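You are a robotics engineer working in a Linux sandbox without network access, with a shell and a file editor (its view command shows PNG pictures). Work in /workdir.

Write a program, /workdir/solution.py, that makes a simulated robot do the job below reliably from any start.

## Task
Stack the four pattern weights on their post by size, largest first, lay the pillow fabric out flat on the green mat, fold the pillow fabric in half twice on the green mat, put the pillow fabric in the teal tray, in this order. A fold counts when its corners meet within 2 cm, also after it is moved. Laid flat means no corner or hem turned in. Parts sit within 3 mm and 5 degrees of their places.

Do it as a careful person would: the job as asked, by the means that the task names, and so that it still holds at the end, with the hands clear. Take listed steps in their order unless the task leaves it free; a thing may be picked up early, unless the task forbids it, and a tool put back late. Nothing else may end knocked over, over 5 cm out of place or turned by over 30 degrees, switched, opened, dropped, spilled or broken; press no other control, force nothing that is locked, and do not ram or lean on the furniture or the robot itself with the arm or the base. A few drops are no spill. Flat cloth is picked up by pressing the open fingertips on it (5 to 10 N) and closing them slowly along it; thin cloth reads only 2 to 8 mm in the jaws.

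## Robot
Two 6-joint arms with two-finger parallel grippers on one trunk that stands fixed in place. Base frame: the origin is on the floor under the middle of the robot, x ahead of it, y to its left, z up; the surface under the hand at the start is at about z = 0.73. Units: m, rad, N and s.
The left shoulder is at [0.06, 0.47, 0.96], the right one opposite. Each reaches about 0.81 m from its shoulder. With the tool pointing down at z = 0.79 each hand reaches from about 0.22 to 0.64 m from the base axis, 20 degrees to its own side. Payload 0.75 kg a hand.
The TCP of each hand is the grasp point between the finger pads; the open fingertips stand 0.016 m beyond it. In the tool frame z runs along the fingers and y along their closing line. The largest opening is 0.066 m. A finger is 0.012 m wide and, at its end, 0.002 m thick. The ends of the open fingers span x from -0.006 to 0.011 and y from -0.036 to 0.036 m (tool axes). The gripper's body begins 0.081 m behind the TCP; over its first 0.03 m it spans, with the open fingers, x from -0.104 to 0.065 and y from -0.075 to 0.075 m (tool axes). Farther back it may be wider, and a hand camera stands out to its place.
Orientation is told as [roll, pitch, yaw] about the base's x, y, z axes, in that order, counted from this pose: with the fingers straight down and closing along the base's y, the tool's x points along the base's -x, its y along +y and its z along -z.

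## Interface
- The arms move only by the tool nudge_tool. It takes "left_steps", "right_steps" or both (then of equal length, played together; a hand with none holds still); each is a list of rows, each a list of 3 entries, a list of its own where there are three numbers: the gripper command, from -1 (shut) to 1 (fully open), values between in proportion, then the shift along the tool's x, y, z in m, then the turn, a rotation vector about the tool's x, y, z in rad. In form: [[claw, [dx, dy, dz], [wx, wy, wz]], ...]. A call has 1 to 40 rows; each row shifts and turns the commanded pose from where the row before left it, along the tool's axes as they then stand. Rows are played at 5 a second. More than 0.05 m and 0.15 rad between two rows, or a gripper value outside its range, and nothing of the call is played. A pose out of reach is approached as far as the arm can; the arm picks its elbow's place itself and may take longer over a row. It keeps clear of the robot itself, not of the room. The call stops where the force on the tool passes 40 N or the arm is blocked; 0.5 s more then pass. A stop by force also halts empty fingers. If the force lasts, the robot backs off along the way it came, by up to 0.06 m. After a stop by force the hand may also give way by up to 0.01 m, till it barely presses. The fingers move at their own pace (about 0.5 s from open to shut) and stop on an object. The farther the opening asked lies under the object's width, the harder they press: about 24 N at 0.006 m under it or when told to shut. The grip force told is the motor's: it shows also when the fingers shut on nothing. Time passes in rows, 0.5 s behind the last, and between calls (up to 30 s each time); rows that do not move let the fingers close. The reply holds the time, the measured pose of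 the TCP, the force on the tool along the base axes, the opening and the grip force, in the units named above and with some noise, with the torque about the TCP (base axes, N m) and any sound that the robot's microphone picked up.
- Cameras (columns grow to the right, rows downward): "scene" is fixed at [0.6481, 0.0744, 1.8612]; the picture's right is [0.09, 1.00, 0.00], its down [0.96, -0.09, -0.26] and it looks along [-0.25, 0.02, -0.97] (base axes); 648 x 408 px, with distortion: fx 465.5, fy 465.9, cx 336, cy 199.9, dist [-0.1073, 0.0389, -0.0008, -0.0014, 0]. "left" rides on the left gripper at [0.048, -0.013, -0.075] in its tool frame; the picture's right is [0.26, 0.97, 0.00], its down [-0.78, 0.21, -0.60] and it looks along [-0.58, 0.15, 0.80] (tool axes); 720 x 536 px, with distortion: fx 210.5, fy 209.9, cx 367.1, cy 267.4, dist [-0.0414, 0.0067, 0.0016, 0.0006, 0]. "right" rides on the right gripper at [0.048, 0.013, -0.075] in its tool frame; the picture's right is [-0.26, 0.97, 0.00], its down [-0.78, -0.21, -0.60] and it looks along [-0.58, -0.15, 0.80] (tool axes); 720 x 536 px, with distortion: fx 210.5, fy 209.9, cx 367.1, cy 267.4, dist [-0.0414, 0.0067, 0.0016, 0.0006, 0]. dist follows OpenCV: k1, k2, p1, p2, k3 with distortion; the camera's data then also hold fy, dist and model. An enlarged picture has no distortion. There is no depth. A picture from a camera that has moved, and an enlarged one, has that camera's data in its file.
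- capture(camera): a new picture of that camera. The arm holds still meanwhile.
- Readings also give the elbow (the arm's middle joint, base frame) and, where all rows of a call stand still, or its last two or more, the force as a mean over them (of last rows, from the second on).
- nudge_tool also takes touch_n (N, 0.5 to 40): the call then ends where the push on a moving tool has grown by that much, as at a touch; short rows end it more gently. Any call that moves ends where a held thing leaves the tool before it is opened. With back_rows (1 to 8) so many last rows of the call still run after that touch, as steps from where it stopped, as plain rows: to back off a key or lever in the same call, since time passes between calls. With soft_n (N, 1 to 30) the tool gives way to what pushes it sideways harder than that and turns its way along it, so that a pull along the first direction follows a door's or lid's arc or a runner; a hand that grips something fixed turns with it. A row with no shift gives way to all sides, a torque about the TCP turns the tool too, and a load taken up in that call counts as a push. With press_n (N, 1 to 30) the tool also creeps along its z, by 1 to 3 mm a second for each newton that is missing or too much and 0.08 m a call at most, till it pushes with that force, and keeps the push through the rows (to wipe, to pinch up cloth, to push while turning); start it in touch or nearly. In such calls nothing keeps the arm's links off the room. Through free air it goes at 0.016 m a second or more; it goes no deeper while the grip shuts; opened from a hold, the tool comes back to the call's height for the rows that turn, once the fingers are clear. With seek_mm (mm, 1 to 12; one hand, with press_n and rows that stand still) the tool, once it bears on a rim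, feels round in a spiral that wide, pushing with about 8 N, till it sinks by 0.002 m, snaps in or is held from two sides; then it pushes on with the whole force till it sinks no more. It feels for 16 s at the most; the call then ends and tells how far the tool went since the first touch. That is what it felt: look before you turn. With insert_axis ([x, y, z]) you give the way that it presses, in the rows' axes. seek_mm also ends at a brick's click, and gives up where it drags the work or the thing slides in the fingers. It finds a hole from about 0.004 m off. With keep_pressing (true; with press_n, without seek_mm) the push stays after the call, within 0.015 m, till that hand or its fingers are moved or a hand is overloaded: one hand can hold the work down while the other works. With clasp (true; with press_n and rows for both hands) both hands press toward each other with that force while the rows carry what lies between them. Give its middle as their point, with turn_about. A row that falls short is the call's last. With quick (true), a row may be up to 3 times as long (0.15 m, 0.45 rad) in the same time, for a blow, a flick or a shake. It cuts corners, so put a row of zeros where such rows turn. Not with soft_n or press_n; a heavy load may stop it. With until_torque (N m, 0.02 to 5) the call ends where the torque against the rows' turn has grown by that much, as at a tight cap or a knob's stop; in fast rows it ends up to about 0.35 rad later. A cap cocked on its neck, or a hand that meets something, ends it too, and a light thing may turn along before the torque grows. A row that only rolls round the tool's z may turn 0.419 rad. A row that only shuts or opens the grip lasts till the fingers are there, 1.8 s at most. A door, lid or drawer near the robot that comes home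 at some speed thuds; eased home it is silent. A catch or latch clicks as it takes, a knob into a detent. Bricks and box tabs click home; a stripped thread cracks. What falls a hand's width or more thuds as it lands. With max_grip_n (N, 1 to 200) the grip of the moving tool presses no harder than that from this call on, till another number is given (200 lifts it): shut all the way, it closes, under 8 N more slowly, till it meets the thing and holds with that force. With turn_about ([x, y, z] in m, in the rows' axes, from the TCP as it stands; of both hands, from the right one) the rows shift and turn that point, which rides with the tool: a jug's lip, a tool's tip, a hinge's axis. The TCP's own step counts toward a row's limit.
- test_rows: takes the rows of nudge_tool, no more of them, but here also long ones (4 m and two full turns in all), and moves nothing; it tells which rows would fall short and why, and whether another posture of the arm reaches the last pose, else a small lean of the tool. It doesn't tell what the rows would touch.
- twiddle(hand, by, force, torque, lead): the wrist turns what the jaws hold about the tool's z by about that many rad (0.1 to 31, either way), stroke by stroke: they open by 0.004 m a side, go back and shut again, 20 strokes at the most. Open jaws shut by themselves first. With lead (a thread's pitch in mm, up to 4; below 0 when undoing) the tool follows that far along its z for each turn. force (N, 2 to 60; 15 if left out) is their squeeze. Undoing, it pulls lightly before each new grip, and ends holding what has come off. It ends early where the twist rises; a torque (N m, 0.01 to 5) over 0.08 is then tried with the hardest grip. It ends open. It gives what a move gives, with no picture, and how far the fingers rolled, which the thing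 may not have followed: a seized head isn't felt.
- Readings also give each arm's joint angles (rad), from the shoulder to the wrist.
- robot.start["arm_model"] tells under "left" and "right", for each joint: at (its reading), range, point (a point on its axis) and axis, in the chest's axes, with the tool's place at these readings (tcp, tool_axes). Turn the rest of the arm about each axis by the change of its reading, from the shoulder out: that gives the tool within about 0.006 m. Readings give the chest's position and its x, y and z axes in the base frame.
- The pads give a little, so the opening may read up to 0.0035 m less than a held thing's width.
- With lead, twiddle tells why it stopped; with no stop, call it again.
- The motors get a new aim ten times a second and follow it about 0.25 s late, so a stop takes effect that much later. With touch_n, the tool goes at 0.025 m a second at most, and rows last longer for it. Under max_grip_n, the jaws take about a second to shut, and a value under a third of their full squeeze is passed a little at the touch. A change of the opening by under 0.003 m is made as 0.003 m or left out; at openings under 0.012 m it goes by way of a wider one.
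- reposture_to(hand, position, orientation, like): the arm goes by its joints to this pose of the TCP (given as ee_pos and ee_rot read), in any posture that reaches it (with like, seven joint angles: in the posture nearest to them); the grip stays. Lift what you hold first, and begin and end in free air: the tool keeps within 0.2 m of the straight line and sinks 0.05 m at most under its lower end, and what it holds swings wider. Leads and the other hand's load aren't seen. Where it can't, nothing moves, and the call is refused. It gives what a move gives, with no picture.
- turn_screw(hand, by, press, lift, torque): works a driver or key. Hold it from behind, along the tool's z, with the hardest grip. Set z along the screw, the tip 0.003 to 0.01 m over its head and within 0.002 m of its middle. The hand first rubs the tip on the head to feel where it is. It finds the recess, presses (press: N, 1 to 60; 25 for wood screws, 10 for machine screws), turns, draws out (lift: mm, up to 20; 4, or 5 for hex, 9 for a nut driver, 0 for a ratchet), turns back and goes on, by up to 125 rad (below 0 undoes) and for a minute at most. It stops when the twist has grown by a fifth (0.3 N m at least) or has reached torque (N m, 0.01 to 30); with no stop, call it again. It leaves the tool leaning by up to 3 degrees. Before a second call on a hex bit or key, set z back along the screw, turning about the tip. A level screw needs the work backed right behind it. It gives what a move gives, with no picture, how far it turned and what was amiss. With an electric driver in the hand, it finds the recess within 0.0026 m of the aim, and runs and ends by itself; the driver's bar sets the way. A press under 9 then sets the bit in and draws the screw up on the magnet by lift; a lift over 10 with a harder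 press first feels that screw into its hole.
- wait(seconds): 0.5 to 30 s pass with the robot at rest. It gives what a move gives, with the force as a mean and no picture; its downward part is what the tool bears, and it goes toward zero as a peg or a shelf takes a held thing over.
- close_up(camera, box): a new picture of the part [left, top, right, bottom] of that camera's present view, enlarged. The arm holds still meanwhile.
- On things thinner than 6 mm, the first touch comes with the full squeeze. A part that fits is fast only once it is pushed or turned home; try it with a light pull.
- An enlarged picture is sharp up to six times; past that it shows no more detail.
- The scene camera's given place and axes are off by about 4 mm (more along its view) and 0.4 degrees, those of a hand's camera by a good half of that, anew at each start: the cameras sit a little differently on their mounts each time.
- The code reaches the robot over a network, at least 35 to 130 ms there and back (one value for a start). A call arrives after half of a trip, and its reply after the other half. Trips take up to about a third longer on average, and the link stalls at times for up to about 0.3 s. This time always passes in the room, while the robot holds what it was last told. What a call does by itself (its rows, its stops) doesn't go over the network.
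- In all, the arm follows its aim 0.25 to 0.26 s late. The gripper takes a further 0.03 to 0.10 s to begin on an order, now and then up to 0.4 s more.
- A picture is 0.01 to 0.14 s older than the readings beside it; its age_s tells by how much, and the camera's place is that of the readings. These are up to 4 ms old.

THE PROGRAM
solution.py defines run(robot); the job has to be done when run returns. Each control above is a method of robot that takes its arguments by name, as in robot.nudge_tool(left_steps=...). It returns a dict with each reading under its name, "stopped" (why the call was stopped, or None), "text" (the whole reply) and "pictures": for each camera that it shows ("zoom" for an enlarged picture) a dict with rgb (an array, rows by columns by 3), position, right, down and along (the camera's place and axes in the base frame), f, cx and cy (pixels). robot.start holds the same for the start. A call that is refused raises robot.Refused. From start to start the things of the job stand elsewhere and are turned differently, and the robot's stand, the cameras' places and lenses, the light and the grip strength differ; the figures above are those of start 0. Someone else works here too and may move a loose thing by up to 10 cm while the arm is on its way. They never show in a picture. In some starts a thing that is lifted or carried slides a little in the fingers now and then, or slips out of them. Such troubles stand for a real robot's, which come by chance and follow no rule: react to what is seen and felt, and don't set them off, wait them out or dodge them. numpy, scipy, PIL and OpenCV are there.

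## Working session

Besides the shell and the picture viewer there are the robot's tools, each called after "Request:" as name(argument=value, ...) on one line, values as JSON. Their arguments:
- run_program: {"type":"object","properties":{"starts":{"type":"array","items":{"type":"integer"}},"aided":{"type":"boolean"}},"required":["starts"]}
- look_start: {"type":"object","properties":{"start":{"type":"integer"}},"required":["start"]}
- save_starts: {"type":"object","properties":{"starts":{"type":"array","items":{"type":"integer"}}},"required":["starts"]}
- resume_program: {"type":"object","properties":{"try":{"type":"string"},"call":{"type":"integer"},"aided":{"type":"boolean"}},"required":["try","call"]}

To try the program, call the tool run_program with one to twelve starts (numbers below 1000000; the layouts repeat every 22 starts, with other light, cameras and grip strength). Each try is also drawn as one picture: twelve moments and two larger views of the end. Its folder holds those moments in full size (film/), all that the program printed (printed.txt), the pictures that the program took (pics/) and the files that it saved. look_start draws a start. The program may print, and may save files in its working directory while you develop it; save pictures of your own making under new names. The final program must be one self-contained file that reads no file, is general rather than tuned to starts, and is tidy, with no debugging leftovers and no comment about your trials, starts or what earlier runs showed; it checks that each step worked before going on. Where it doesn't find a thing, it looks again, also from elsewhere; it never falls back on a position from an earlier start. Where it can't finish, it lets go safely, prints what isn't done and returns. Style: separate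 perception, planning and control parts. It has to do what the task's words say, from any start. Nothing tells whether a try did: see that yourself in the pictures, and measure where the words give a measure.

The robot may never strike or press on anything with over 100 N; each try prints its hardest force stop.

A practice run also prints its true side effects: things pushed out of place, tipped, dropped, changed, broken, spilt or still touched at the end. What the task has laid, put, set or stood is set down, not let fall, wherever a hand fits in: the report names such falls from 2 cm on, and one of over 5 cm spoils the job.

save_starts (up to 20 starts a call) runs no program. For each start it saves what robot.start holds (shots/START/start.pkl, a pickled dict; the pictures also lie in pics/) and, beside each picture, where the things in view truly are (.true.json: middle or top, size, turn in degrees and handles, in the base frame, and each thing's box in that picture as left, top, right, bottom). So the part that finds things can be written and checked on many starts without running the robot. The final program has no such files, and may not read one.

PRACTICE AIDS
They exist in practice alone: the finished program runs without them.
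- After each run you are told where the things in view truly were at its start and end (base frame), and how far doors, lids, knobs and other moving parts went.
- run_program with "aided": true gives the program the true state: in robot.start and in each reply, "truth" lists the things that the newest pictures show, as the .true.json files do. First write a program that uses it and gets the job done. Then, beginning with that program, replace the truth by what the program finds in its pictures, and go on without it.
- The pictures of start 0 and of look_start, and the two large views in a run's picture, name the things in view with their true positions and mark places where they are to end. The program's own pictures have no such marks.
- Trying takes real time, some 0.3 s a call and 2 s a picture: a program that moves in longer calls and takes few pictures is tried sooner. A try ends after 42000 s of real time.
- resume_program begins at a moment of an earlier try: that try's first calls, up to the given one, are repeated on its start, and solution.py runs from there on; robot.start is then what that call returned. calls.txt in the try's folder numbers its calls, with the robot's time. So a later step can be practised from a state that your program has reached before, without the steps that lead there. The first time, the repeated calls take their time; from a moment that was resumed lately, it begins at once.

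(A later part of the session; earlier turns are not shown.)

```bash
cd /workdir; wc -l src/*.py; cat src/80_fold.py
```

```text
   154 src/00_head.py
   211 src/10_view.py
   133 src/15_things.py
   326 src/20_fabric_view.py
   137 src/30_arm.py
    76 src/35_reach.py
    26 src/38_weight_plan.py
   367 src/40_fabric_plan.py
   178 src/50_rig.py
   147 src/55_hands.py
    67 src/60_calib.py
   157 src/65_weights.py
   328 src/75_fabric.py
   257 src/80_fold.py
  2564 total
def centre_on_crease(rig, grips):
    """Look from just above the grips, and tell them as shifted onto the fabric's middle line."""
    rig.move({hand: raised(grip, 0.02) for hand, grip in grips.items()}, rest=1)
    centred = {}
    for hand, grip in grips.items():
        across = unit(grip.axes[:2, 1])
        centred[hand] = shifted(grip, across * (mirror_line(rig.hand_view(hand), grip.point, across) or 0.0))
    return centred


def try_pleats(rig, grips, pleat, follow, lenient=()):
    """Gather pleats, while the hands follow the closing fingers by some shift.

    Jaws that have not got all layers cleanly let them out again; tells these hands. The lenient ones keep a bunched pleat."""
    if not press_down(rig, grips, pleat.push):
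        raise Mishap("a hand was stopped on its way")
    for hand in grips:
        if rig.push(hand) > 20:
            log('NOTE ease', hand, rig.push(hand))  #dev
            rig.move({hand: raised(rig.goal(hand), 0.0012)})
    closed = close_along(rig, grips, follow, pleat.grip)
    rig.move({hand: raised(shifted(grip, follow), 0.012) for hand, grip in grips.items()}, speed=0.05, rest=2)
    for h in grips: log('PINCHED', h, rig.opening(h)); rig.hand_view(h)  #dev
    thinnest, thickest = pleat.thickness
    failed = [hand for hand in grips if not (closed and thinnest < rig.opening(hand) < (np.inf if hand in lenient else thickest))]
    if failed:
        press_down(rig, {hand: shifted(grips[hand], follow) for hand in failed})
        close_along(rig, failed, -follow, pleat.width)
        rig.move({hand: raised(grips[hand], 0.03) for hand in failed}, speed=0.1)
    return failed


def take_pleats(rig, grips, pleat, steps, follow=np.zeros(2), lenient=()):
    """Get a clean pleat in both hands, going aside by some steps if need be; tells the grips."""
    grips, failed = dict(grips), HANDS
    for count, step in enumerate((np.zeros(2), *steps)):
        grips.update({hand: shifted(grips[hand], step) for hand in failed})
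        failed = try_pleats(rig, {hand: grips[hand] for hand in failed}, pleat, follow, lenient if count < len(steps) else HANDS)
        if not failed:
            return {hand: shifted(grip, follow) for hand, grip in grips.items()}
    raise Mishap("the jaws get no clean hold of all layers")


def check_fold(seen, size):
    cg('FOLD'); log('NOTE size', ss(1000 * (np.sort(seen.box.size) - size)), round(seen.area / size.prod(), 3))  #dev
    if np.abs(np.sort(seen.box.size) - size).max() > 0.04:
        raise Mishap("the fabric's corners do not meet")
    return seen


def fold_lengthwise(rig, table, seen):
    """Lift the flat fabric by its middle line, so that its halves hang together, and trail it down as a strip."""
    grips, ahead = plan_crease_grips(rig.arms, table, seen), seen.box.axes[:, 0]
    if not travel(rig, grips, CREASE_PLEAT.width):
        raise Mishap("a hand was stopped on its way")
    grips = take_pleats(rig, centre_on_crease(rig, grips), CREASE_PLEAT, np.outer((0.004, -0.008, 0.006, -0.004), leftward(ahead)))
    for paths in plan_trail(grips, ahead):
        lead(rig, paths, speed=0.12, rest=2)
        if rig.goal("left").point[2] > 0.85: [rig.hand_view(h) for h in HANDS]; log('HANG'); fab()  #dev
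    unscoop(rig, HANDS, -ahead, 0.03)
    return check_fold(look_afresh(rig, table), STRIP_SIZE)


def turn_strip(rig, table, seen, figure):
    """Turn the strip so that the end at which its lower layer stands out is the near one: that layer will go round
    the outside of the next fold. Tells on which side the strip then is open, and how far the layer stands out."""
    end = lower_layers_end(seen, figure)
    if end is None:
        raise Mishap("the fabric's corners do not meet")
    swivel(rig, plan_strip_turn(rig.arms, table, seen.box, end[0]), STROKING_JAWS)
    two(end[0])  #dev
    return end


def press_end(rig, hand, corner):
    """Tip the packet's uppermost end forward: the grip has left a kink in it."""
    *approach, end = plan_end_press(rig.arms[hand], corner)
    travel(rig, {hand: approach[0]}, STROKING_JAWS)
    rig.move({hand: approach}, speed=0.08)
    press_down(rig, {hand: end}, 10.0)
    lift_off(rig, [hand])


def push_onto_mat(rig, table):
    """See that the strip's near end lies on the mat, at whose edge a fingertip would catch; tells its silhouette."""
    seen = check_fold(look_afresh(rig, table), STRIP_SIZE)
    depth = min(table.mat.depth(corner.place) for corner in seen.hem(-1).values())
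    log('NOTE depth', round(1000 * depth))  #dev
    if depth > 0.007:
        return seen
    ahead = seen.box.axes[:, 0]
    stroke(rig, table, {HANDS[int(seen.middle[1] < 0)]: (seen.middle + 0.02 * ahead, (0.016 - depth) * ahead)}, 7.5)
    return check_fold(look_afresh(rig, table), STRIP_SIZE)


def fold_crosswise(rig, table, side, overhang):
    """Take the strip's near end, draw the strip within reach by it, and lay it on the far end."""
    grips, ahead = plan_end_grips(push_onto_mat(rig, table), side)
    if not travel(rig, grips, END_PLEAT.width):
        raise Mishap("a hand was stopped on its way")
    relate()  #dev
    # The loose corners would not be caught so well a second time.
    grips = take_pleats(rig, grips, END_PLEAT, np.outer((-0.005, -0.004, 0.006), ahead), END_PLEAT.width / 2 * ahead, [side])
    middle = (grips["left"].point + grips["right"].point)[:2] / 2
    back = max(0.225, table.mat.corners[:, 0].min() - 0.075) - middle[0]
    lead(rig, plan_end_carry(rig.arms, table, grips, middle, ahead, [(0.0, 0.03, 0.3), (back, 0.19, 0.3)]), speed=0.1, rest=2)
    corner, middle = plan_end_place(look_at_fabric(rig, table), {hand: rig.goal(hand).point for hand in HANDS}, side,
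                                    overhang, rig.opening(OTHER[side]))

    def lay(stations, **options):
        lead(rig, plan_end_carry(rig.arms, table, grips, middle, -corner.axes[0], stations), **options)
        shot(rig, side)  #dev

    log('NOTE end', ss(1000 * middle))  #dev
    lay([(-0.215, 0.17, 0.3), (-0.13, 0.14, 0.3), (-0.062, 0.06, 0.3), (-0.049, 0.024, 0.3)], speed=0.08, rest=1)
    # The rear fingers draw back to let the end spring open; it falls forward as the front ones leave.
    lay([(-0.072, 0.028, 0.0)], speed=0.014, jaws=dict.fromkeys(HANDS, 0.05), rest=1)
    lay([(-0.045, 0.03, 0.0), (-0.02, 0.07, 0.0)], speed=0.05)
    park(rig, [OTHER[side]])
    press_end(rig, side, corner)
    seen = check_fold(look_afresh(rig, table), PACKET_SIZE)
    insets = (outermost_corners(seen.rim, corner) - corner.place) @ corner.axes.T
    log('NOTE beyond', ss(1000 * insets), ss(1000 * (TC() - corner.place) @ corner.axes.T) if Spy.truth else '')  #dev
    if length(np.minimum(insets - LOWEST_CORNER, 0)).max() > CORNERS_PARTED:
        raise Mishap("the strip's end has fallen beyond the other one")
    return seen


def turn_packet(rig, table, seen):
    swivel(rig, {"left": plan_packet_turn(rig.arms["left"], table, seen.box)}, FULL_OPENING)


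def corner_gap(rig, table, hand, corner, figure):
    """Measure a packet's loose corner. Tells the uppermost layer's, how far that lies behind the one that is farthest
    along and how high it is, and the widest gap between the corners."""
    views, floor = [], table.floor_at(corner.place + 0.05 * corner.axes.sum(0))
    for pose in plan_corner_looks(corner):
        travel(rig, {hand: pose}, FULL_OPENING, rest=1)
        views.append(rig.hand_view(hand, above(corner.place + list(product((-0.025, 0.15), (-0.025, 0.07))) @ corner.axes)))
    uppermost, outermost = uppermost_corner(views, corner, figure), corners_in(views[0], corner, floor)
    if uppermost is None or outermost is None:
        raise Mishap("the packet's corners do not lie open on each other")
    corners, (*behind, height) = np.vstack([uppermost, outermost]), uppermost - outermost[0]
    note_gap(corner, corners)  #dev
    return corner._replace(place=uppermost[:2]), behind @ corner.axes[0], height, length(corners[:, None] - corners).max()


def uncurl(rig, table, hand, corner):
    """Bend the kink behind a corner the other way: raise a ridge there between the fingertips, and draw it flat again."""
    pose = over_corner(corner, (0.024, 0.008), table.floor_at(corner.place + 0.05 * corner.axes.sum(0)) + 0.004)
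    if has_room(table, pose, 0.043) and travel(rig, {hand: pose}, 0.04):
        if press_down(rig, {hand: pose}, 6.0):
            for opening in (0.019, 0.043):
                rig.set_jaws({hand: opening}, rows=4)
        lift_off(rig, [hand])


def even_corners(rig, table, side, figure, kinked=False):
    """Draw the packet's uppermost corner forward and lay it down, till it meets the others; tells the silhouette."""
    tugs, uncurls, wanted = 0, 0, CORNERS_MEET if kinked else CORNERS_PARTED
    while True:
        seen = check_fold(look_afresh(rig, table), PACKET_SIZE)
        corner = loose_corner(seen, side)
        uppermost, behind, height, gap = corner_gap(rig, table, "right", corner, figure)
        if tugs < 3 and behind > 0.004 + 0.003 * tugs:
            tugs += 1
            rub(rig, "right", -(behind + 0.012) * corner.axes[0], plan_tug(seen, corner), 3.0)
        elif uncurls < kinked + (height > 0.009) * (2 if wanted < gap < 0.028 else kinked):
            uncurls += 1
            uncurl(rig, table, "right", uppermost)
        elif gap > CORNERS_PARTED:
            raise Mishap("the fabric's corners do not meet")
        else:
            return seen


def take_packet(rig, table, seen, side, figure):
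    """Scoop up the packet's closed end; the first pinch only presses its loop flat. Lest the upper layers be
    dragged along, the other hand pins them, and the finger that bears on them holds still."""
    flattening = PACKET_PLEAT._replace(thickness=(0.0, 0.0))
    for pleat in [flattening] + [PACKET_PLEAT._replace(width=width) for width in (0.035, 0.044, 0.038) * 4]:
        grips = {"left": plan_scoop(rig.arms["left"], table, seen, side, pleat.width)}
        pins = {"right": plan_pin(loose_corner(seen, side))}
        if not (travel(rig, pins, STROKING_JAWS) and travel(rig, grips, pleat.width) and press_down(rig, pins, 9.0)):
            raise Mishap("a hand was stopped on its way")
        failed = try_pleats(rig, grips, pleat, -pleat.width / 2 * seen.box.axes[:, 1])
        lift_off(rig, pins)
        park(rig, pins)
        if not failed:
            return
        seen = even_corners(rig, table, side, figure)
    raise Mishap("the jaws get no clean hold of all layers")


def put_in_tray(rig, table, side):
    """Draw the held packet over the tray's wall, so that its layers stay lying on each other."""
    survey(rig, table)
    tray = table.vessels["teal tray"].outline
    lead(rig, {"left": plan_tray_entry(tray, side)}, speed=0.08, rest=1)
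    unscoop(rig, ["left"], tray.axes[:, 1], 0.036)


def settle_in_tray(rig, table, side, figure):
    """See that the packet lies within the tray with its corners together; a corner that stands up is laid down."""
    for spare in (2, 1, 0):
        seen = check_fold(look_afresh(rig, table), PACKET_SIZE)
        log('NOTE in', round(1000 * table.vessels["teal tray"].outline.depth(seen.rim).min()))  #dev
        if table.vessels["teal tray"].outline.depth(seen.rim).min() < -0.01:
            raise Mishap("the packet hangs over the tray's wall")
        uppermost, behind, _, gap = corner_gap(rig, table, "left", loose_corner(seen, side), figure)
        if gap < CORNERS_MEET - 0.002 * spare:
            return
        if not spare or max(behind, gap - 0.004) > 0.025:
            raise Mishap("the fabric's corners have parted in the tray")
        uncurl(rig, table, "left", uppermost)


def put_fabric_away(rig, table, to_do):
    """Spread the fabric, fold it and put it in the tray; after a mishap it is taken up afresh."""
    tried = []
    for spare in reversed(range(FABRIC_ROUNDS)):
        try:
            to_do[:] = STEPS[1:]
            set_down(rig, table)
            flat = spread_out(rig, table, tried)
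            log('NOTE FLAT', round(Spy.t), true_slant()); draw(rig); KEEP['figure'] = flat.corner_figure()  #dev
            to_do.pop(0)
            figure = flat.corner_figure()
            side, overhang = turn_strip(rig, table, fold_lengthwise(rig, table, flat), figure)
            turn_packet(rig, table, fold_crosswise(rig, table, side, overhang))
            packet = even_corners(rig, table, side, figure, kinked=True)
            to_do.pop(0)
            take_packet(rig, table, packet, side, figure)
            put_in_tray(rig, table, side)
            settle_in_tray(rig, table, side, figure)
            if Spy.t < KEEP.get('again', 0): continue  #dev
            to_do.pop(0)
            return
        except Mishap:
            log('NOTE MISHAP', traceback.format_exc().split('Mishap: ')[-1].strip())  #dev
            if not spare or rig.reading["t"] > PATIENCE:
                raise


def run(robot):
    rig, table, to_do = Rig(robot), None, list(STEPS)
    try:
        table = Table(calibrate(rig))
        stack_weights(rig, table)
        put_fabric_away(rig, table, to_do)
    except (StepFailed, robot.Refused) as trouble:
        print(f"Stopped, as {trouble}. Not done: {'; '.join(to_do)}.")
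    try:
        set_down(rig, table)
        park(rig)
    except (StepFailed, robot.Refused) as trouble:
        print(f"The hands are not clear, as {trouble}.")
```

```bash
cd /workdir; grep -v "#dev" src/50_rig.py; grep -v "#dev" src/55_hands.py
```

```text
# ========================================================================= control

class Rig:
    """The robot, moved by true fingertip poses and seen through calibrated cameras."""

    ROWS_A_SECOND = 5
    ROWS_A_CALL = 40
    # Friction leaves each joint about this far behind its command (rad), and weight this far beyond.
    LAG = np.array([0.003, 0.010, 0.008, 0.002, 0.003, 0.004])
    DROOP = np.array([0.0, 0.010, 0.008, 0.0, 0.0, 0.0])

    def __init__(self, robot):
        self.robot = robot
        self.reading = start = robot.start
        chest = Pose(np.array(start["chest position"]), np.array(start["chest axes"]).T)
        self.arms = {hand: ArmModel(start["arm_model"][hand], chest) for hand in HANDS}
        self.gains = {name: colour_gains(View(start["pictures"][name])) for name in ("scene", *HANDS)}
        self.cameras = {name: View(start["pictures"][name], gains) for name, gains in self.gains.items()}
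        self.scene = self.cameras["scene"]
        self.command = {hand: self.read_pose(hand) for hand in HANDS}
        self.aim = {hand: self.angles(hand) for hand in HANDS}
        self.lead = {hand: np.zeros(6) for hand in HANDS}
        self.jaws = {hand: FULL_OPENING for hand in HANDS}
        self.adrift = set(HANDS)
        for hand, arm in self.arms.items():
            tool, camera = self.read_pose(hand), self.cameras[hand].pose
            arm.mount = Pose((camera.point - tool.point) @ tool.axes - FINGERTIP, tool.axes.T @ camera.axes)

    # ---- readings

    def read_pose(self, hand):
        axes = Rotation.from_euler("xyz", self.reading[hand + "_ee_rot"]).as_matrix() @ TOOL_DOWN
        return Pose(np.array(self.reading[hand + "_ee_pos"]), axes)

    def angles(self, hand):
        """The joint angles, refined by the pose reading, which has more digits."""
        arm = self.arms[hand]
        told = np.array(self.reading[hand + "_joint angles"])[arm.JOINTS]
        refined, miss = arm.solve(self.read_pose(hand), told, arm.read_pose, ease=0.0, bent=False)
        return refined if miss < 3e-4 else told

    def tip(self, hand):
        return self.arms[hand].tip_pose(self.angles(hand))

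    def goal(self, hand):
        """The fingertip pose last asked for."""
        return self.arms[hand].tip_pose(self.aim[hand])

    def miss(self, hand):
        return np.clip(self.goal(hand).point - self.tip(hand).point, -0.006, 0.006)

    def opening(self, hand):
        return self.reading[hand + "_opening"]

    def holds(self, hand):
        return self.jaws[hand] < self.opening(hand) - 0.0012

    def push(self, hand):
        """How hard the hand bears down."""
        return self.reading[hand + "_wrist_force"][2]

    # ---- cameras

    def view(self, camera, around):
        """A camera's whole picture, or an enlarged one of the part around some points."""
        if around is None:
            picture = self.robot.capture(camera=camera)["pictures"][camera]
        else:
            picture = self.robot.close_up(camera=camera, box=self.cameras[camera].box_around(around))["pictures"]["zoom"]
        view = View(picture, self.gains[camera])
        view.pose = self.cameras[camera].pose
        return view

    def hand_view(self, hand, around=None):
        self.cameras[hand].pose = self.arms[hand].camera_pose(self.angles(hand))
        return self.view(hand, around)

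    def scene_view(self, around=None):
        return self.view("scene", around)

    # ---- motion

    def move(self, paths, speed=0.2, jaws=None, rest=0, **options):
        """Lead the fingertips of one or both hands through poses, in step; False if stopped on the way."""
        arms = [self.arms[hand] for hand in paths]
        rows = [np.array([self.aim[hand] for hand in paths])]
        for goals in zip(*([path] if isinstance(path, Pose) else path for path in paths.values())):
            rows.extend(plan_leg(arms, rows[-1], goals, speed / self.ROWS_A_SECOND))
        return self.follow(dict(zip(paths, np.swapaxes(rows[1:] + rows[-1:] * rest, 0, 1))), jaws, **options)

    def steer(self, hand, pose, speed=0.06):
        """Move to a pose, aiming past it by as much as the hand has missed its last goal."""
        return self.move({hand: Pose(pose.point + self.miss(hand), pose.axes)}, speed)

    def set_jaws(self, jaws, rows=1, rest=0, **options):
        """Open or shut the jaws, evenly over some rows, with the arms still."""
        return self.play({hand: [self.command[hand]] * (rows + rest) for hand in jaws}, jaws, rows, **options)

    def follow(self, tracks, jaws=None, **options):
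        """Play joint tracks, commanding each joint ahead of its aim by what friction holds it back."""
        for hand in sorted(self.adrift.intersection(tracks)):
            if self.goal(hand).point[2] > TABLE_Z + 0.025:
                self.anchor(hand, self.aim[hand])
        commands = {hand: [] for hand in tracks}
        for hand, track in tracks.items():
            for angles in track:
                self.lead[hand] = np.clip(self.lead[hand] + 3 * (angles - self.aim[hand]), -self.LAG, self.LAG)
                self.aim[hand] = angles
                commands[hand].append(self.arms[hand].read_pose(angles + self.lead[hand] - self.DROOP))
        return self.play(commands, jaws or {}, **options)

    def swing(self, hand, pose):
        """Go to a pose in free air by the joints: rows cannot lead the wrist through its straight posture."""
        if not self.anchor(hand, self.arms[hand].solve(pose, self.aim[hand] * [1, 1, 1, 0, 1, 0], bent=False)[0]):
            raise Mishap("an arm cannot take its posture")

    def anchor(self, hand, angles):
        """Set an arm's command outright. Rows are relative to it, and it is unknown at first and after a stop."""
        pose = self.arms[hand].read_pose(angles - self.DROOP)
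        orientation = Rotation.from_matrix(pose.axes @ TOOL_DOWN).as_euler("xyz")
        try:
            self.reading = self.robot.reposture_to(hand=hand, position=pose.point.tolist(),
                                                   orientation=orientation.tolist(),
                                                   like=np.insert(angles, 2, 0.0).tolist())
        except self.robot.Refused:
            return False
        self.command[hand], self.aim[hand] = pose, angles
        self.adrift.discard(hand)
        return True

    def play(self, commands, jaws, jaw_rows=None, **options):
        """Go through commanded TCP poses; False if stopped by force or by the end of the reach.

        Soft things that settle in the jaws also end a call, so the rest is then played on."""
        total = len(next(iter(commands.values())))
        widths = {hand: np.interp(np.arange(total) + 1, [0, jaw_rows or total],
                                  [self.jaws[hand], jaws.get(hand, self.jaws[hand])]) for hand in commands}
        self.jaws.update(jaws)
        done = 0
        while done < total:
            rows, origins = self.rows_for(commands, widths, done)
            self.reading = self.robot.nudge_tool(**rows, **options)
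            if not self.reading["stopped"] and "out of reach" not in self.reading["text"]:
                done = origins[-1] + 1
                continue
            self.adrift.update(HANDS)
            settled = re.search(r"row (\d+).*left the tool", self.reading["text"])
            for hand in commands if settled else HANDS:
                self.command[hand] = self.arms[hand].read_pose(self.angles(hand) - self.DROOP)
            if not settled:
                for hand in HANDS:
                    self.aim[hand], self.lead[hand] = self.angles(hand), np.zeros(6)
                return False
            done = origins[min(int(settled[1]), len(origins)) - 1]
        return True

    def rows_for(self, commands, widths, first):
        """The rows of one call, from a given pose on, and the pose that each row leads toward."""
        rows, origins = {hand + "_steps": [] for hand in commands}, []
        for index in range(first, len(next(iter(commands.values())))):
            legs = {hand: (self.command[hand], poses[index]) for hand, poses in commands.items()}
            parts = 1 + int(max(max(length(end.point - begin.point) / 0.0495,
                                    length(turn_vector(begin.axes.T @ end.axes)) / 0.149)
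                                for begin, end in legs.values()))
            if len(origins) + parts > self.ROWS_A_CALL:
                break
            origins += [index] * parts
            for (hand, leg), part in product(legs.items(), range(1, parts + 1)):
                last, pose = self.command[hand], blend(*leg, part / parts)
                rows[hand + "_steps"].append([float(np.clip(2 * widths[hand][index] / FULL_OPENING - 1, -1, 1)),
                                              ((pose.point - last.point) @ last.axes).round(7).tolist(),
                                              turn_vector(last.axes.T @ pose.axes).round(7).tolist()])
                self.command[hand] = pose
        return rows, origins


def travel(rig, poses, opening=None, rest=0):
    """Go over everything on the table to above the given poses."""
    paths = {}
    for hand, pose in poses.items():
        paths[hand] = [end if end.point[2] > TABLE_Z + TRAVEL_HEIGHT else Pose(above(end.point, TRAVEL_HEIGHT), end.axes)
                       for end in (rig.goal(hand), pose)]
    return rig.move(paths, speed=0.23, jaws=None if opening is None else dict.fromkeys(poses, opening), rest=rest)


def lead(rig, paths, **options):
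    """Move hands that have the fabric; a stop on the way is a mishap."""
    if not rig.move(paths, **options):
        raise Mishap("a hand was stopped on its way")


def carry(rig, table, facings, stations, speed=0.2, rest=0):
    """Lead the hands that hold the fabric through stations."""
    lead(rig, plan_carry(rig.arms, table, facings, stations), speed=speed, rest=rest)


def press_down(rig, poses, push=PINCH_PUSH):
    """Set the fingertips of one or both hands down with a push; False if they are stopped on the way."""
    if max(rig.goal(hand).point[2] - pose.point[2] for hand, pose in poses.items()) > 0.025:
        if not rig.move({hand: raised(pose, 0.012) for hand, pose in poses.items()}, speed=0.11):
            return False
    touches = {hand: shifted(pose, rig.miss(hand)[:2]) for hand, pose in poses.items()}
    for again in range(4):
        aims = {hand: [touch, rig.arms[hand].pressing(touch, rig.aim[hand], push)][bool(again):] for hand, touch in touches.items()}
        if not rig.move(aims, speed=0.06):
            return False
        errors = {hand: rig.tip(hand).point[2] - touch.point[2] for hand, touch in touches.items()}
        touches = {hand: raised(touches[hand], error) for hand, error in errors.items() if abs(error) > 0.0015}
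        if not touches:
            break
    return True


def sweep(rig, ends, opening):
    """Draw fingertips that bear on the fabric along the table to their ends."""
    for _ in range(2):
        rig.move({hand: shifted(rig.goal(hand), end - rig.tip(hand).point[:2]) for hand, end in ends.items()},
                 speed=0.04, jaws=dict.fromkeys(ends, opening))


def close_along(rig, hands, shift, opening):
    """Open or shut the jaws slowly, while the hands go along the table by some shift; False if they are stopped."""
    return rig.move({hand: [shifted(rig.goal(hand), share * shift) for share in np.linspace(0, 1, 9)[1:]] for hand in hands},
                    jaws=dict.fromkeys(hands, opening))


def lift_off(rig, hands):
    rig.move({hand: Pose(rig.tip(hand).point + 0.07 * UP, rig.goal(hand).axes) for hand in hands}, speed=0.15)


def gather(rig, hand, pose):
    """Take hold of the uppermost fold of a heap: a bunch of folds would tangle in the jaws."""
    for height in np.arange(0.031, 0.0, -0.008):
        rig.set_jaws({hand: HEAP_BITE.opening})
        rig.move({hand: raised(pose, height)}, speed=0.12)
        rig.set_jaws({hand: AIR_GRIP}, rows=4)
        if rig.opening(hand) > 0.005:
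            let_go(rig, [hand], 0.02)
            raise Mishap("the jaws have caught more than a fold")
        if rig.opening(hand) > 0.0015:
            break
    rig.move({hand: raised(pose, height + 0.03)}, speed=0.1)


def pinch(rig, hand, pose):
    """Gather a pleat of the uppermost layer between the fingertips; tells where they were set down."""
    press_down(rig, {hand: pose})
    grip = rig.tip(hand)
    rig.set_jaws({hand: FABRIC_GRIP})
    rig.move({hand: raised(pose, 0.035)}, speed=0.1)
    return grip


def let_go(rig, hands, opening):
    """Open the jaws and draw the fingers straight up."""
    rig.set_jaws(dict.fromkeys(hands, opening))
    lift_off(rig, hands)


def unpinch(rig, table, grips, corners):
    """Set the held corners of a hem down in their places.

    The hands come down toward each other, so that the loose ends trail out behind them and are not
    turned under. The opening fingers then draw the pleats out flat."""
    across = unit(corners["left"].place - corners["right"].place)
    ends = {hand: plan_release(rig.arms[hand], table, grips[hand], corners[hand]) for hand in HANDS}
    rig.move({hand: raised(shifted(end, -0.008 * SIDE[hand] * across), 0.02) for hand, end in ends.items()}, speed=0.12)
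    pleats = {hand: end for hand, end in ends.items() if grips[hand] is not HANGING_GRIP}
    press_down(rig, {hand: shifted(end, -0.034 * SIDE[hand] * across) for hand, end in pleats.items()})
    for hand, end in pleats.items():
        sweep(rig, {hand: end.point[:2] + 0.003 * SIDE[hand] * across}, PLEAT_WIDTH)
    lift_off(rig, pleats)
    for hand in set(ends) - set(pleats):
        rig.move({hand: raised(ends[hand], 0.004)}, speed=0.1)
        let_go(rig, [hand], FULL_OPENING)


def unscoop(rig, hands, outward, opening):
    """Let go of a crease by drawing the outer fingers away, so that it falls outward."""
    poses = {hand: rig.goal(hand) for hand in hands}
    rig.move({hand: Pose(point + np.copysign(opening / 2, axes[:2, 1] @ outward) * axes[:, 1], axes)
              for hand, (point, axes) in poses.items()}, 0.04, dict.fromkeys(hands, opening))
    lift_off(rig, hands)


def swivel(rig, paths, opening):
    """Turn folded fabric on the mat under the fingertips."""
    starts = {hand: path[0] for hand, path in paths.items()}
    if not (travel(rig, starts, opening) and press_down(rig, starts, 7.5)):
        raise Mishap("a hand was stopped on its way")
    rig.move({hand: [Pose(pose.point + rig.goal(hand).point - path[0].point, pose.axes) for pose in path[1:]]
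              for hand, path in paths.items()}, speed=0.06)
    lift_off(rig, paths)
    rig.move({hand: shifted(rig.goal(hand), -0.08 * rig.arms[hand].outward(path[-1].point)) for hand, path in paths.items()})


def rub(rig, hand, shift, starts, push=1.5):
    """Hold the fabric down with one hand, and let the other one's fingertips slide lightly over it."""
    if travel(rig, starts, STROKING_JAWS):
        press_down(rig, {OTHER[hand]: starts[OTHER[hand]]}, 11.0)
        press_down(rig, {hand: starts[hand]}, push)
        rig.move({hand: shifted(rig.goal(hand), shift)}, speed=0.04)
        lift_off(rig, HANDS)


def stroke(rig, table, strokes, push=PINCH_PUSH):
    """Shift the fabric under the fingertips of one or both hands; a stroke tells a place and a shift."""
    plans = {hand: plan_stroke(rig.arms[hand], table, *path) for hand, path in strokes.items()}
    poses = {hand: pose for hand, (pose, _) in plans.items()}
    if max(cost for _, cost in plans.values()) < 10 and travel(rig, poses, STROKING_JAWS):
        press_down(rig, poses, push)
        sweep(rig, {hand: rig.tip(hand).point[:2] + shift for hand, (_, shift) in strokes.items()}, STROKING_JAWS)
        lift_off(rig, strokes)
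```

```bash
cd /workdir; grep -v "#dev" src/40_fabric_plan.py
```

```text
# How far inside the rim the fingertips are set down, how wide they open, and the angle from a tip's
# middle line to the pleat that they raise.
Bite = namedtuple("Bite", "margin opening slant")
HEAP_BITE = Bite(0.008, 0.05, 0.0)
# Where a hand has a corner, along and across the corner's middle line, and how it is turned from that line.
Grip = namedtuple("Grip", "offset skew")
HANGING_GRIP = Grip(np.array([0.022, 0.0]), 0.0)
# How much fabric the jaws gather, how hard they press on it, how far they shut, and between which openings
# they then hold a clean pleat: a thinner one lacks a layer, and a thicker one is bunched.
Pleat = namedtuple("Pleat", "width push grip thickness")
CREASE_PLEAT = Pleat(PLEAT_WIDTH, 7.0, 0.001, (0.0013, 0.004))
END_PLEAT = Pleat(0.054, 8.0, FABRIC_GRIP, (0.0015, 0.0052))
PACKET_PLEAT = Pleat(0.038, 10.0, FABRIC_GRIP, (0.0028, 0.005))
# At the strip's end: how far inside its open and its creased side the hands take it,
# and how far they lean away from each other.
END_INSET = {True: 0.014, False: 0.02}
END_LEAN = {"left": 0.3, "right": 0.45}
KINK_SPAN = 0.028  # how much of a corner the fingertips take between them to bend its kink back
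# On the way into the tray a packet's upper half creeps back and outward; the second fold allows for this much of it.
CARRYING_CREEP = np.array([0.002, -0.002])


def hem_bite(hand, way):
    """The bite that gathers the end of a hem which both hands will hold, and will lay down going ahead (1) or back (-1)."""
    return Bite(0.01, PLEAT_WIDTH, -way * SIDE[hand] * np.pi / 4)


def plan_pinch(arm, table, place, facing, opening, twist, lean=(0, 0)):
    """The pose that sets both fingertips on the fabric about a place, and what it costs."""
    pose, cost = hand_pose(arm, above(place, table.floor_at(place)), facing, table.obstacles, opening, twist,
                           level=True, inside=table.vessels.get(table.vessel_at(place)), lean=lean)
    return raised(pose, 0.001 + 0.004 * abs(pose.axes[2, 0])), cost


def plan_bite(arm, table, tip, bite, swing=0.0):
    """The pose in which to pinch a tip that will then be turned by some angle, and what it costs."""
    edges = heading(bearing(tip.inward) + np.array([-np.pi / 4, np.pi / 4]))
    outward = bearing(arm.outward(tip.place))
    facing = heading(outward + min((wrapped(bearing(tip.inward) + bite.slant + half - outward) for half in (0, np.pi)),
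                                   key=lambda twist: max(1.3 * abs(twist), abs(twist + swing))))
    for freedom in (1.5, 0.2):
        place = tip.place + (bite.margin + bite.opening / 2 * np.abs(edges @ leftward(facing))) @ edges
        pose, cost = plan_pinch(arm, table, place, facing, bite.opening, freedom)
        facing = facing_of(pose)
    return pose, cost


def grip_on(corner, pose):
    return Grip(np.array([corner.inward, leftward(corner.inward)]) @ (pose.point[:2] - corner.place),
                bearing(facing_of(pose)) - bearing(corner.inward))


def plan_release(arm, table, grip, corner):
    """The pose in which a hand has a held corner in a given place."""
    place = corner.place + grip.offset @ [corner.inward, leftward(corner.inward)]
    return plan_pinch(arm, table, place, heading(bearing(corner.inward) + grip.skew), PLEAT_WIDTH, 0.8)[0]


def plan_scoop(arm, table, seen, side, width):
    """The pose with one fingertip on the mat before the packet's closed end, and the other on its four layers.
    These hold together best away from its open side, which is given."""
    ahead, way = seen.box.axes.T
    end = seen.nearest(seen.rim_toward(way) - 0.02 * SIDE[side] * ahead)
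    point, axes = plan_pinch(arm, table, end + (0.005 - width / 2) * way, ahead, width, 0.0)[0]
    return Pose(point, turn(-0.06 * np.r_[ahead, 0]) @ axes)


def plan_tray_entry(tray, side):
    """The poses through which the hand draws the packet over the tray's nearer end wall and onto its floor.

    Its open side, which is given, keeps away from the side wall. The fingers end up leaning, so that they clear
    the far wall and the held end falls outward."""
    ahead = tray.axes[:, 0]
    return [Pose(above(tray.place((-0.02 * SIDE[side], past - tray.size[1] / 2)), height), turn(lean * np.r_[ahead, 0]) @ hand_axes(ahead))
            for past, height, lean in ((-0.05, 0.09, 0.0), (0.04, 0.1, 0.0), (0.15, 0.09, 0.2), (0.205, 0.03, 0.35), (0.207, 0.013, 0.35))]


def plan_heap_grip(arms, table, seen, tried):
    """The hand and the place on its rim by which to lift a heap of fabric, away from places tried in vain.

    In the basket the fingers have most room at the middle of a side. Fabric that lies folded is pinched aslant
    and well inside its rim, so that the fingertips gather the uppermost layer alone."""
    tips = seen.corners() + seen.tips()
    if table.vessel_at(seen.middle) == "basket":
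        floor = table.vessels["basket"].outline.grown(-0.012)
        tips = [Tip(floor.place(side * floor.size / 2 + aside * leftward(side)), -floor.axes @ side, np.pi + 3 * abs(aside))
                for side, aside in product(heading(np.arange(4) * np.pi / 2), (-0.035, -0.012, 0.012, 0.035))]
    elif seen.is_folded():
        along = seen.box.axes[:, np.argmax(seen.box.size)]
        tips = [Tip(seen.middle + way * along - 0.036 * inward, inward, np.pi / 2)
                for way, inward in product((-0.02, 0.02), seen.box.diagonals)]

    def cost(option):
        hand, tip = option
        return (0.03 * plan_bite(arms[hand], table, tip, HEAP_BITE)[1] + 0.5 * abs(tip.angle - np.pi / 2)
                + 2 * abs(table.mat.local(tip.place)[1]) + 0.8 * tip.place[0]
                + 0.2 * sum(length(tip.place - place) < 0.015 for place in tried))

    return min(product(HANDS, tips), key=cost)


def crowding(table, spot):
    """By how much the flat fabric on a spot would come too near to what stands around."""
    rim = np.linspace(spot.corners, np.roll(spot.corners, 1, axis=0), 16)
    return max(0.015 - clearance(table.obstacles, above(rim)).min(), 0)


def plan_spot(table):
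    """Where the flat fabric is to lie: on the mat, near the robot, and clear of what stands around."""
    mat, tall = table.mat, [thing for thing in table.obstacles if thing.height > 0.02]

    def cost(spot):
        elbow_room = clearance(tall, above(spot.corners))
        return (30 * crowding(table, spot) + 30 * max(0.015 - mat.depth(spot.corners).min(), 0)
                + 30 * np.sum(np.maximum(0.09 - elbow_room, 0) ** 2) + abs(spot.middle[0] - 0.46) + 3 * spot.yaw ** 2
                + 0.5 * abs(mat.local(spot.middle)[1]))

    return min((Rectangle(mat.place((x, y)), FABRIC_SIZE, mat.yaw + yaw) for x, y, yaw in product(
        np.arange(-0.04, 0.041, 0.01), np.arange(-0.05, 0.051, 0.005), np.arange(-0.2, 0.21, 0.04))), key=cost)


def next_corner(arms, table, seen, points, keepers):
    """Once the fabric has been trailed away from the robot by two points, of which the keepers' are corners: the hand
    that is to keep its corner, at best the last one, and the corner that shares a long hem with that, or None if it is hidden."""
    def chord(keeper, tip):
        return length(above(tip.place) - points[keeper])

    options = [(keeper, tip) for keeper, tip in product(keepers, seen.tips())
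               if tip.angle < 2.1 and tip.place[0] < seen.rim[:, 0].min() + 0.08
               and max(0.29, chord(OTHER[keeper], tip) - 0.02) < chord(keeper, tip) < 0.45
               and plan_bite(arms[OTHER[keeper]], table, tip, hem_bite(OTHER[keeper], -1))[1] < 10]
    return min(options, key=lambda option: abs(chord(*option) - HEM_SPAN - 0.03) + 0.05 * (option[0] != keepers[-1]),
               default=(keepers[0], None))


def plan_relay(arms, table, seen, ways):
    """By which hem to lay spread fabric down again, far (1) or near (-1), after some ways have been tried in vain:
    the better one, unless that does not help. A corner that stays turned in lies underneath, so the fabric is then
    turned over (0), which leaves its near hem in folds. None if it had better be unfurled afresh."""
    options = [way for way in (-1, 1) if seen.is_spread() and all(
        plan_bite(arms[hand], table, corner, hem_bite(hand, way))[1] < 10 for hand, corner in seen.hem(way).items())]
    if 1 in options and ways[-1:] == [0]:
        return 1
    if len(ways) > (6 if seen.is_roughly_flat() else 2):
        return None
    if 1 in options and ways and all(ways[-2:]) and seen.is_roughly_flat() and not seen.open_corners().all():
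        return 0
    return min(options, key=lambda way: seen.disorder(way) + 0.02 * ways.count(way), default=None)


def plan_stretch(seen, line):
    """The strokes, by hand, that draw the fabric taut between a right and a left corner."""
    right, left = (seen.corners()[index] for index in line)
    pull = unit(left.place - right.place) * np.clip(seen.shortfall(line) / 2 + 0.004, 0.005, 0.04)
    return {hand: (corner.place + 0.035 * corner.inward, SIDE[hand] * pull) for hand, corner in zip(HANDS, (left, right))}


def plan_stroke(arm, table, place, shift):
    """The pose in which shut fingertips begin a stroke, and what it costs."""
    floor, inside = table.floor_at(place), table.vessels.get(table.vessel_at(place))
    pose, cost = max((hand_pose(arm, above(end, floor), None, table.obstacles, STROKING_JAWS, 1.5, inside=inside)
                      for end in (place, place + shift)), key=lambda option: option[1])
    return Pose(above(place, floor + 0.002), pose.axes), cost


def plan_slide(table, seen):
    """The stroke, by hand, that draws the spread fabric wholly onto the mat."""
    rim, limits = table.mat.local(seen.rim), table.mat.size / 2 - 0.016
    excess = rim - np.clip(rim, -limits, limits)
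    shift = -table.mat.axes @ (excess.min(0) + excess.max(0))
    place = seen.rim_toward(unit(shift)) - 0.07 * unit(shift)
    return {HANDS[int(place[1] < 0)]: (place, shift)}


def plan_rub(arms, table, seen, index):
    """How to roll a turned-in corner open: the hand that rubs from its tip to where that belongs, as far as it reaches,
    its shift, and where both hands begin, as the other one holds the fabric down; None if they cannot get there."""
    hand, tip, diagonal = HANDS[index < 2], seen.corners()[index].place, seen.box.diagonals[index]
    corner = seen.hems_meeting(index, 0.1)[0]
    crease = seen.nearest(corner)
    if not (0.012 < -seen.depth(corner) < 0.07 and (corner - tip) @ diagonal > 0.008):
        corner, crease = tip + 0.013 * diagonal, tip
    outward = unit(corner - crease + 0.01 * diagonal)
    start = 2 * crease - corner - 0.02 * outward
    pin, pin_cost = plan_stroke(arms[OTHER[hand]], table, corner - 0.29 * unit(diagonal + outward), np.zeros(2))
    for beyond in (0.017, 0.005, -0.007):
        shift = corner + beyond * outward - start
        pose, cost = plan_stroke(arms[hand], table, start, shift)
        if max(cost, pin_cost) < 10 and table.mat.depth(crease) > -0.015:
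            return hand, shift, {OTHER[hand]: pin, hand: pose}
    return None


def plan_end_look(arm, seen, hand):
    """The pose from which a hand's camera looks aslant at the corners on the other hand's side."""
    facing = -SIDE[hand] * seen.box.axes[:, 1]
    return hand_pose(arm, above(seen.middle + 0.03 * facing - [0.03, 0], 0.14), facing, lean=0.7 * facing)[0]


def plan_flattening(arm, table, seen, index):
    """The poses through which fingertips stroke a standing corner down, till they lie on either side of its kink;
    None if they cannot get there."""
    meeting, axes = seen.hems_meeting(index)
    inward = unit(axes.sum(0))
    facing = leftward(inward) * np.sign(leftward(inward) @ arm.outward(meeting))
    pose, cost = plan_pinch(arm, table, meeting + (0.007 + KINK_SPAN / 2) * inward, facing, KINK_SPAN, 0.3)
    return [raised(shifted(pose, way * inward), height) for way, height in ((0.016, 0.02), (0.014, 0.004), (0.0, 0.0))] if cost < 10 else None


def plan_crease_grips(arms, table, seen):
    """The poses that pinch the flat fabric near the middles of its short hems; None if they are out of reach."""
    middles = np.array([corner.place for corner in seen.corners()])[np.array([(2, 3), (0, 1)])].mean(1)
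    grips = {}
    for hand, middle in zip(HANDS, middles):
        inward = SIDE[hand] * unit(middles[1] - middles[0])
        end = next(place for place in middle + np.arange(-0.03, 0.2, 0.001)[:, None] * inward if seen.depth(place) > 0)
        grips[hand], cost = plan_pinch(arms[hand], table, end + 0.03 * inward, inward, CREASE_PLEAT.width, 0.0)
        if cost > 10:
            return None
    return grips


def plan_trail(grips, ahead):
    """The poses through which two hands lift the fabric by its crease, and trail it down toward the robot:
    so far that both halves are drawn straight."""
    middle = (grips["left"].point + grips["right"].point) / 2
    stations = [(0.0, 0.17), (0.135, 0.165), (0.125, 0.154), (0.035, 0.124), (-0.01, 0.08), (-0.06, 0.02), (-0.12, 0.008)]
    paths = {hand: [] for hand in HANDS}
    for (way, height), (hand, grip) in product(stations, grips.items()):
        place = middle[:2] + way * ahead
        tilt = turn(-np.clip(3 * (place[0] - 0.47), 0, 0.7) * np.r_[leftward(ahead), 0])
        paths[hand].append(Pose(above(place, height) + grip.point - middle, tilt @ grip.axes))
    return {hand: path[:2] for hand, path in paths.items()}, {hand: path[2:] for hand, path in paths.items()}


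def turning_stages(table, lying, goal):
    """The places through which folded fabric is slid and turned to a goal, giving way sideways to what stands around."""
    stages = []
    for share in np.linspace(0, 1, 12):
        stage = Rectangle((1 - share) * lying.middle + share * goal.middle, lying.size, (1 - share) * lying.yaw + share * goal.yaw)
        room = min(share, 1 - share) * 0.2
        stages.append(min((stage._replace(middle=stage.middle + [0, aside]) for aside in np.linspace(-room, room, 21)),
                          key=lambda option: 30 * crowding(table, option) + length(option.middle - stage.middle)))
    return stages


def plan_strip_turn(arms, table, lying, side):
    """The poses through which shut fingertips turn the strip, till the end that lay on one side points at the robot."""
    goal = Rectangle(np.array([0.504, 0.005 + table.mat.middle[1] / 4]), None, SIDE[side] * 1.59)
    paths = {hand: [] for hand in HANDS}
    for stage, hand in product(turning_stages(table, lying, goal), HANDS):
        place = stage.place((0.0, SIDE[hand] * (0.135 if hand == side else 0.083)))
        facing = heading(stage.yaw - goal.yaw / 2 - 0.75 * SIDE[hand])
        pose, _ = hand_pose(arms[hand], above(place, 0.002), facing, table.obstacles, STROKING_JAWS, lean=0.3 * arms[hand].outward(place))
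        paths[hand].append(raised(pose, 0.005 * length(pose.axes[2, :2])))
    return paths


def plan_end_grips(seen, side):
    """The poses with one fingertip on the mat before the strip's near end and the other on both its layers,
    and the way along the strip. Its open side is given."""
    corners = seen.hem(-1)
    across = unit(corners["left"].place - corners["right"].place)
    ahead, grips = -leftward(across), {}
    for hand, corner in corners.items():
        inward = -SIDE[hand] * across
        place = corner.place + END_INSET[hand == side] * inward
        edge = (seen.nearest(place + 0.004 * inward - 0.005 * ahead) - place) @ ahead
        grips[hand] = Pose(above(place + (edge + END_PLEAT.width / 2 - 0.006) * ahead, 0.0045),
                           turn(-0.05 * np.r_[across, 0]) @ hand_axes(across, END_LEAN[hand], inward))
    return grips, ahead


def plan_end_carry(arms, table, grips, middle, ahead, stations):
    """The poses through which both hands carry the strip's end. A station tells how far the end goes ahead of
    a place, how high it is, and how far the fingers point back, so that the end will fall forward."""
    across, half = leftward(ahead), 0.505 * length(grips["left"].point - grips["right"].point)
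    paths = {hand: [] for hand in HANDS}
    for (way, height, tilt), hand in product(stations, HANDS):
        point = above(middle + way * ahead + SIDE[hand] * half * across, height)
        options = [Pose(point, turn(back * np.r_[across, 0]) @ hand_axes(across, END_LEAN[hand] + more, -SIDE[hand] * across))
                   for back in np.arange(tilt, -0.31, -0.05) for more in (0.0, 0.07, 0.14)]
        paths[hand].append(next((pose for pose in options if arms[hand].overreach(*pose) < -0.004), options[-1]))
    return paths


def plan_end_place(lower, points, side, overhang, thickness):
    """From the strip's far half and the hands that hold its near end: its loose corner, and the middle of the place
    where that end belongs. The less its lower layer stood out, and the thicker the pleat is at the creased side,
    the farther the end will spring."""
    corners = {hand: lower.tip_toward(np.array([1.0, SIDE[hand]])).place for hand in HANDS}
    ahead = unit(sum(corners[hand] - points[hand][:2] for hand in HANDS))
    corner = LooseCorner(corners[side], np.array([-ahead, -SIDE[side] * leftward(ahead)]))
    spring = 0.7 * np.clip(0.01 - overhang, -0.006, 0.004) + 2.5 * max(thickness - 0.003, 0.0)
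    middle = np.array([spring, END_INSET[True] + 0.5 * length(points["left"] - points["right"])])
    return corner, corner.place + (middle - CARRYING_CREEP) @ corner.axes


def over_corner(corner, inward, height):
    """An upright hand at some way inside a packet's loose corner, with its jaws closing along the long hems."""
    return Pose(above(corner.place + inward @ corner.axes, height), hand_axes(-leftward(corner.axes[0])))


def plan_end_press(arm, corner):
    """The way by which shut fingertips come down from behind on the packet's open end, near its loose corner."""
    points = [above(corner.place + (back, 0.011) @ corner.axes, height)
              for back, height in ((0.05, 0.04), (0.045, 0.02), (0.016, 0.016), (0.016, 0.005))]
    return [Pose(point, reaching(arm, points[-1], -leftward(corner.axes[0])).axes) for point in points]


def plan_tug(packet, corner):
    """The poses that pin the packet's inner layer, where it stands out at the closed end, and that bear on the uppermost one."""
    along, inward = corner.axes
    places = {"left": packet.tip_toward(0.6 * along - inward).place + [-0.014, 0.008] @ corner.axes,
              "right": corner.place + [0.07, 0.016] @ corner.axes}
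    return {hand: Pose(above(place, 0.003), hand_axes(-leftward(along), 0.33, -SIDE[hand] * along)) for hand, place in places.items()}


def plan_pin(corner):
    """The pose in which shut fingertips hold all layers down behind a packet's loose corner, clear of the other hand."""
    along = corner.axes[0]
    return Pose(above(corner.place + (0.06, 0.03) @ corner.axes, 0.003), hand_axes(-leftward(along), 0.45, along))


def plan_corner_looks(corner):
    """Two poses from which a hand's camera looks down on a loose corner, past the walls of a tray."""
    return [shifted(over_corner(corner, (back, 0.025), 0.1), -0.05 * leftward(corner.axes[0])) for back in (0.02, 0.11)]


def plan_packet_turn(arm, table, lying):
    """The poses through which the left hand's open fingertips turn the packet, till it lies before the tray
    with its closed end toward that."""
    tray, mat = table.vessels["teal tray"].outline, table.mat
    place = mat.place(np.clip(mat.local(tray.place((0.0, -0.34))), (-0.115, -0.13), (0.05, 0.13)))
    return [plan_pinch(arm, table, stage.middle, heading(stage.yaw - 0.2), FULL_OPENING, 0.0)[0]
            for stage in turning_stages(table, lying, Rectangle(place, None, tray.yaw - np.pi / 2))]


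def held_across(spot, ahead, span, height):
    """Both hands' points when they hold an edge across a spot, some way ahead of its middle."""
    return {hand: above(spot.place((ahead, SIDE[hand] * span / 2)), height) for hand in HANDS}


def landing(drop, height):
    """For fabric that hangs down by a drop: how far short of its place and how high the held edge
    goes on the way down, so that the rest trails out behind it."""
    return [(drop + 0.05, drop + 0.04), (drop + 0.05, drop + 0.015), (0.78 * drop, 0.78 * drop),
            (0.03, 0.02 + height), (0.0, height)]


def plan_carry(arms, table, facings, stations):
    """Each holding hand's poses through stations, which tell the fingertips' points by hand.

    Two hands that hold the fabric up lean away from each other, so that they keep clear of it."""
    paths = {hand: [] for hand in stations[0]}
    for station in stations:
        middle = np.mean(list(station.values()), axis=0)
        for hand, point in station.items():
            lean = unit((middle - point)[:2]) * max(point[2] - TABLE_Z, 1.2 - 7 * length((middle - point)[:2]))
            outward = bearing(arms[hand].outward(point))
            facing = heading(outward + np.clip(wrapped(bearing(facings[hand]) - outward), -2.4, 2.4))
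            paths[hand].append(hand_pose(arms[hand], point, facing, table.obstacles, 0.03, 0.3, lean=lean,
                                         inside=table.vessels.get(table.vessel_at(point)))[0])
    return paths
```

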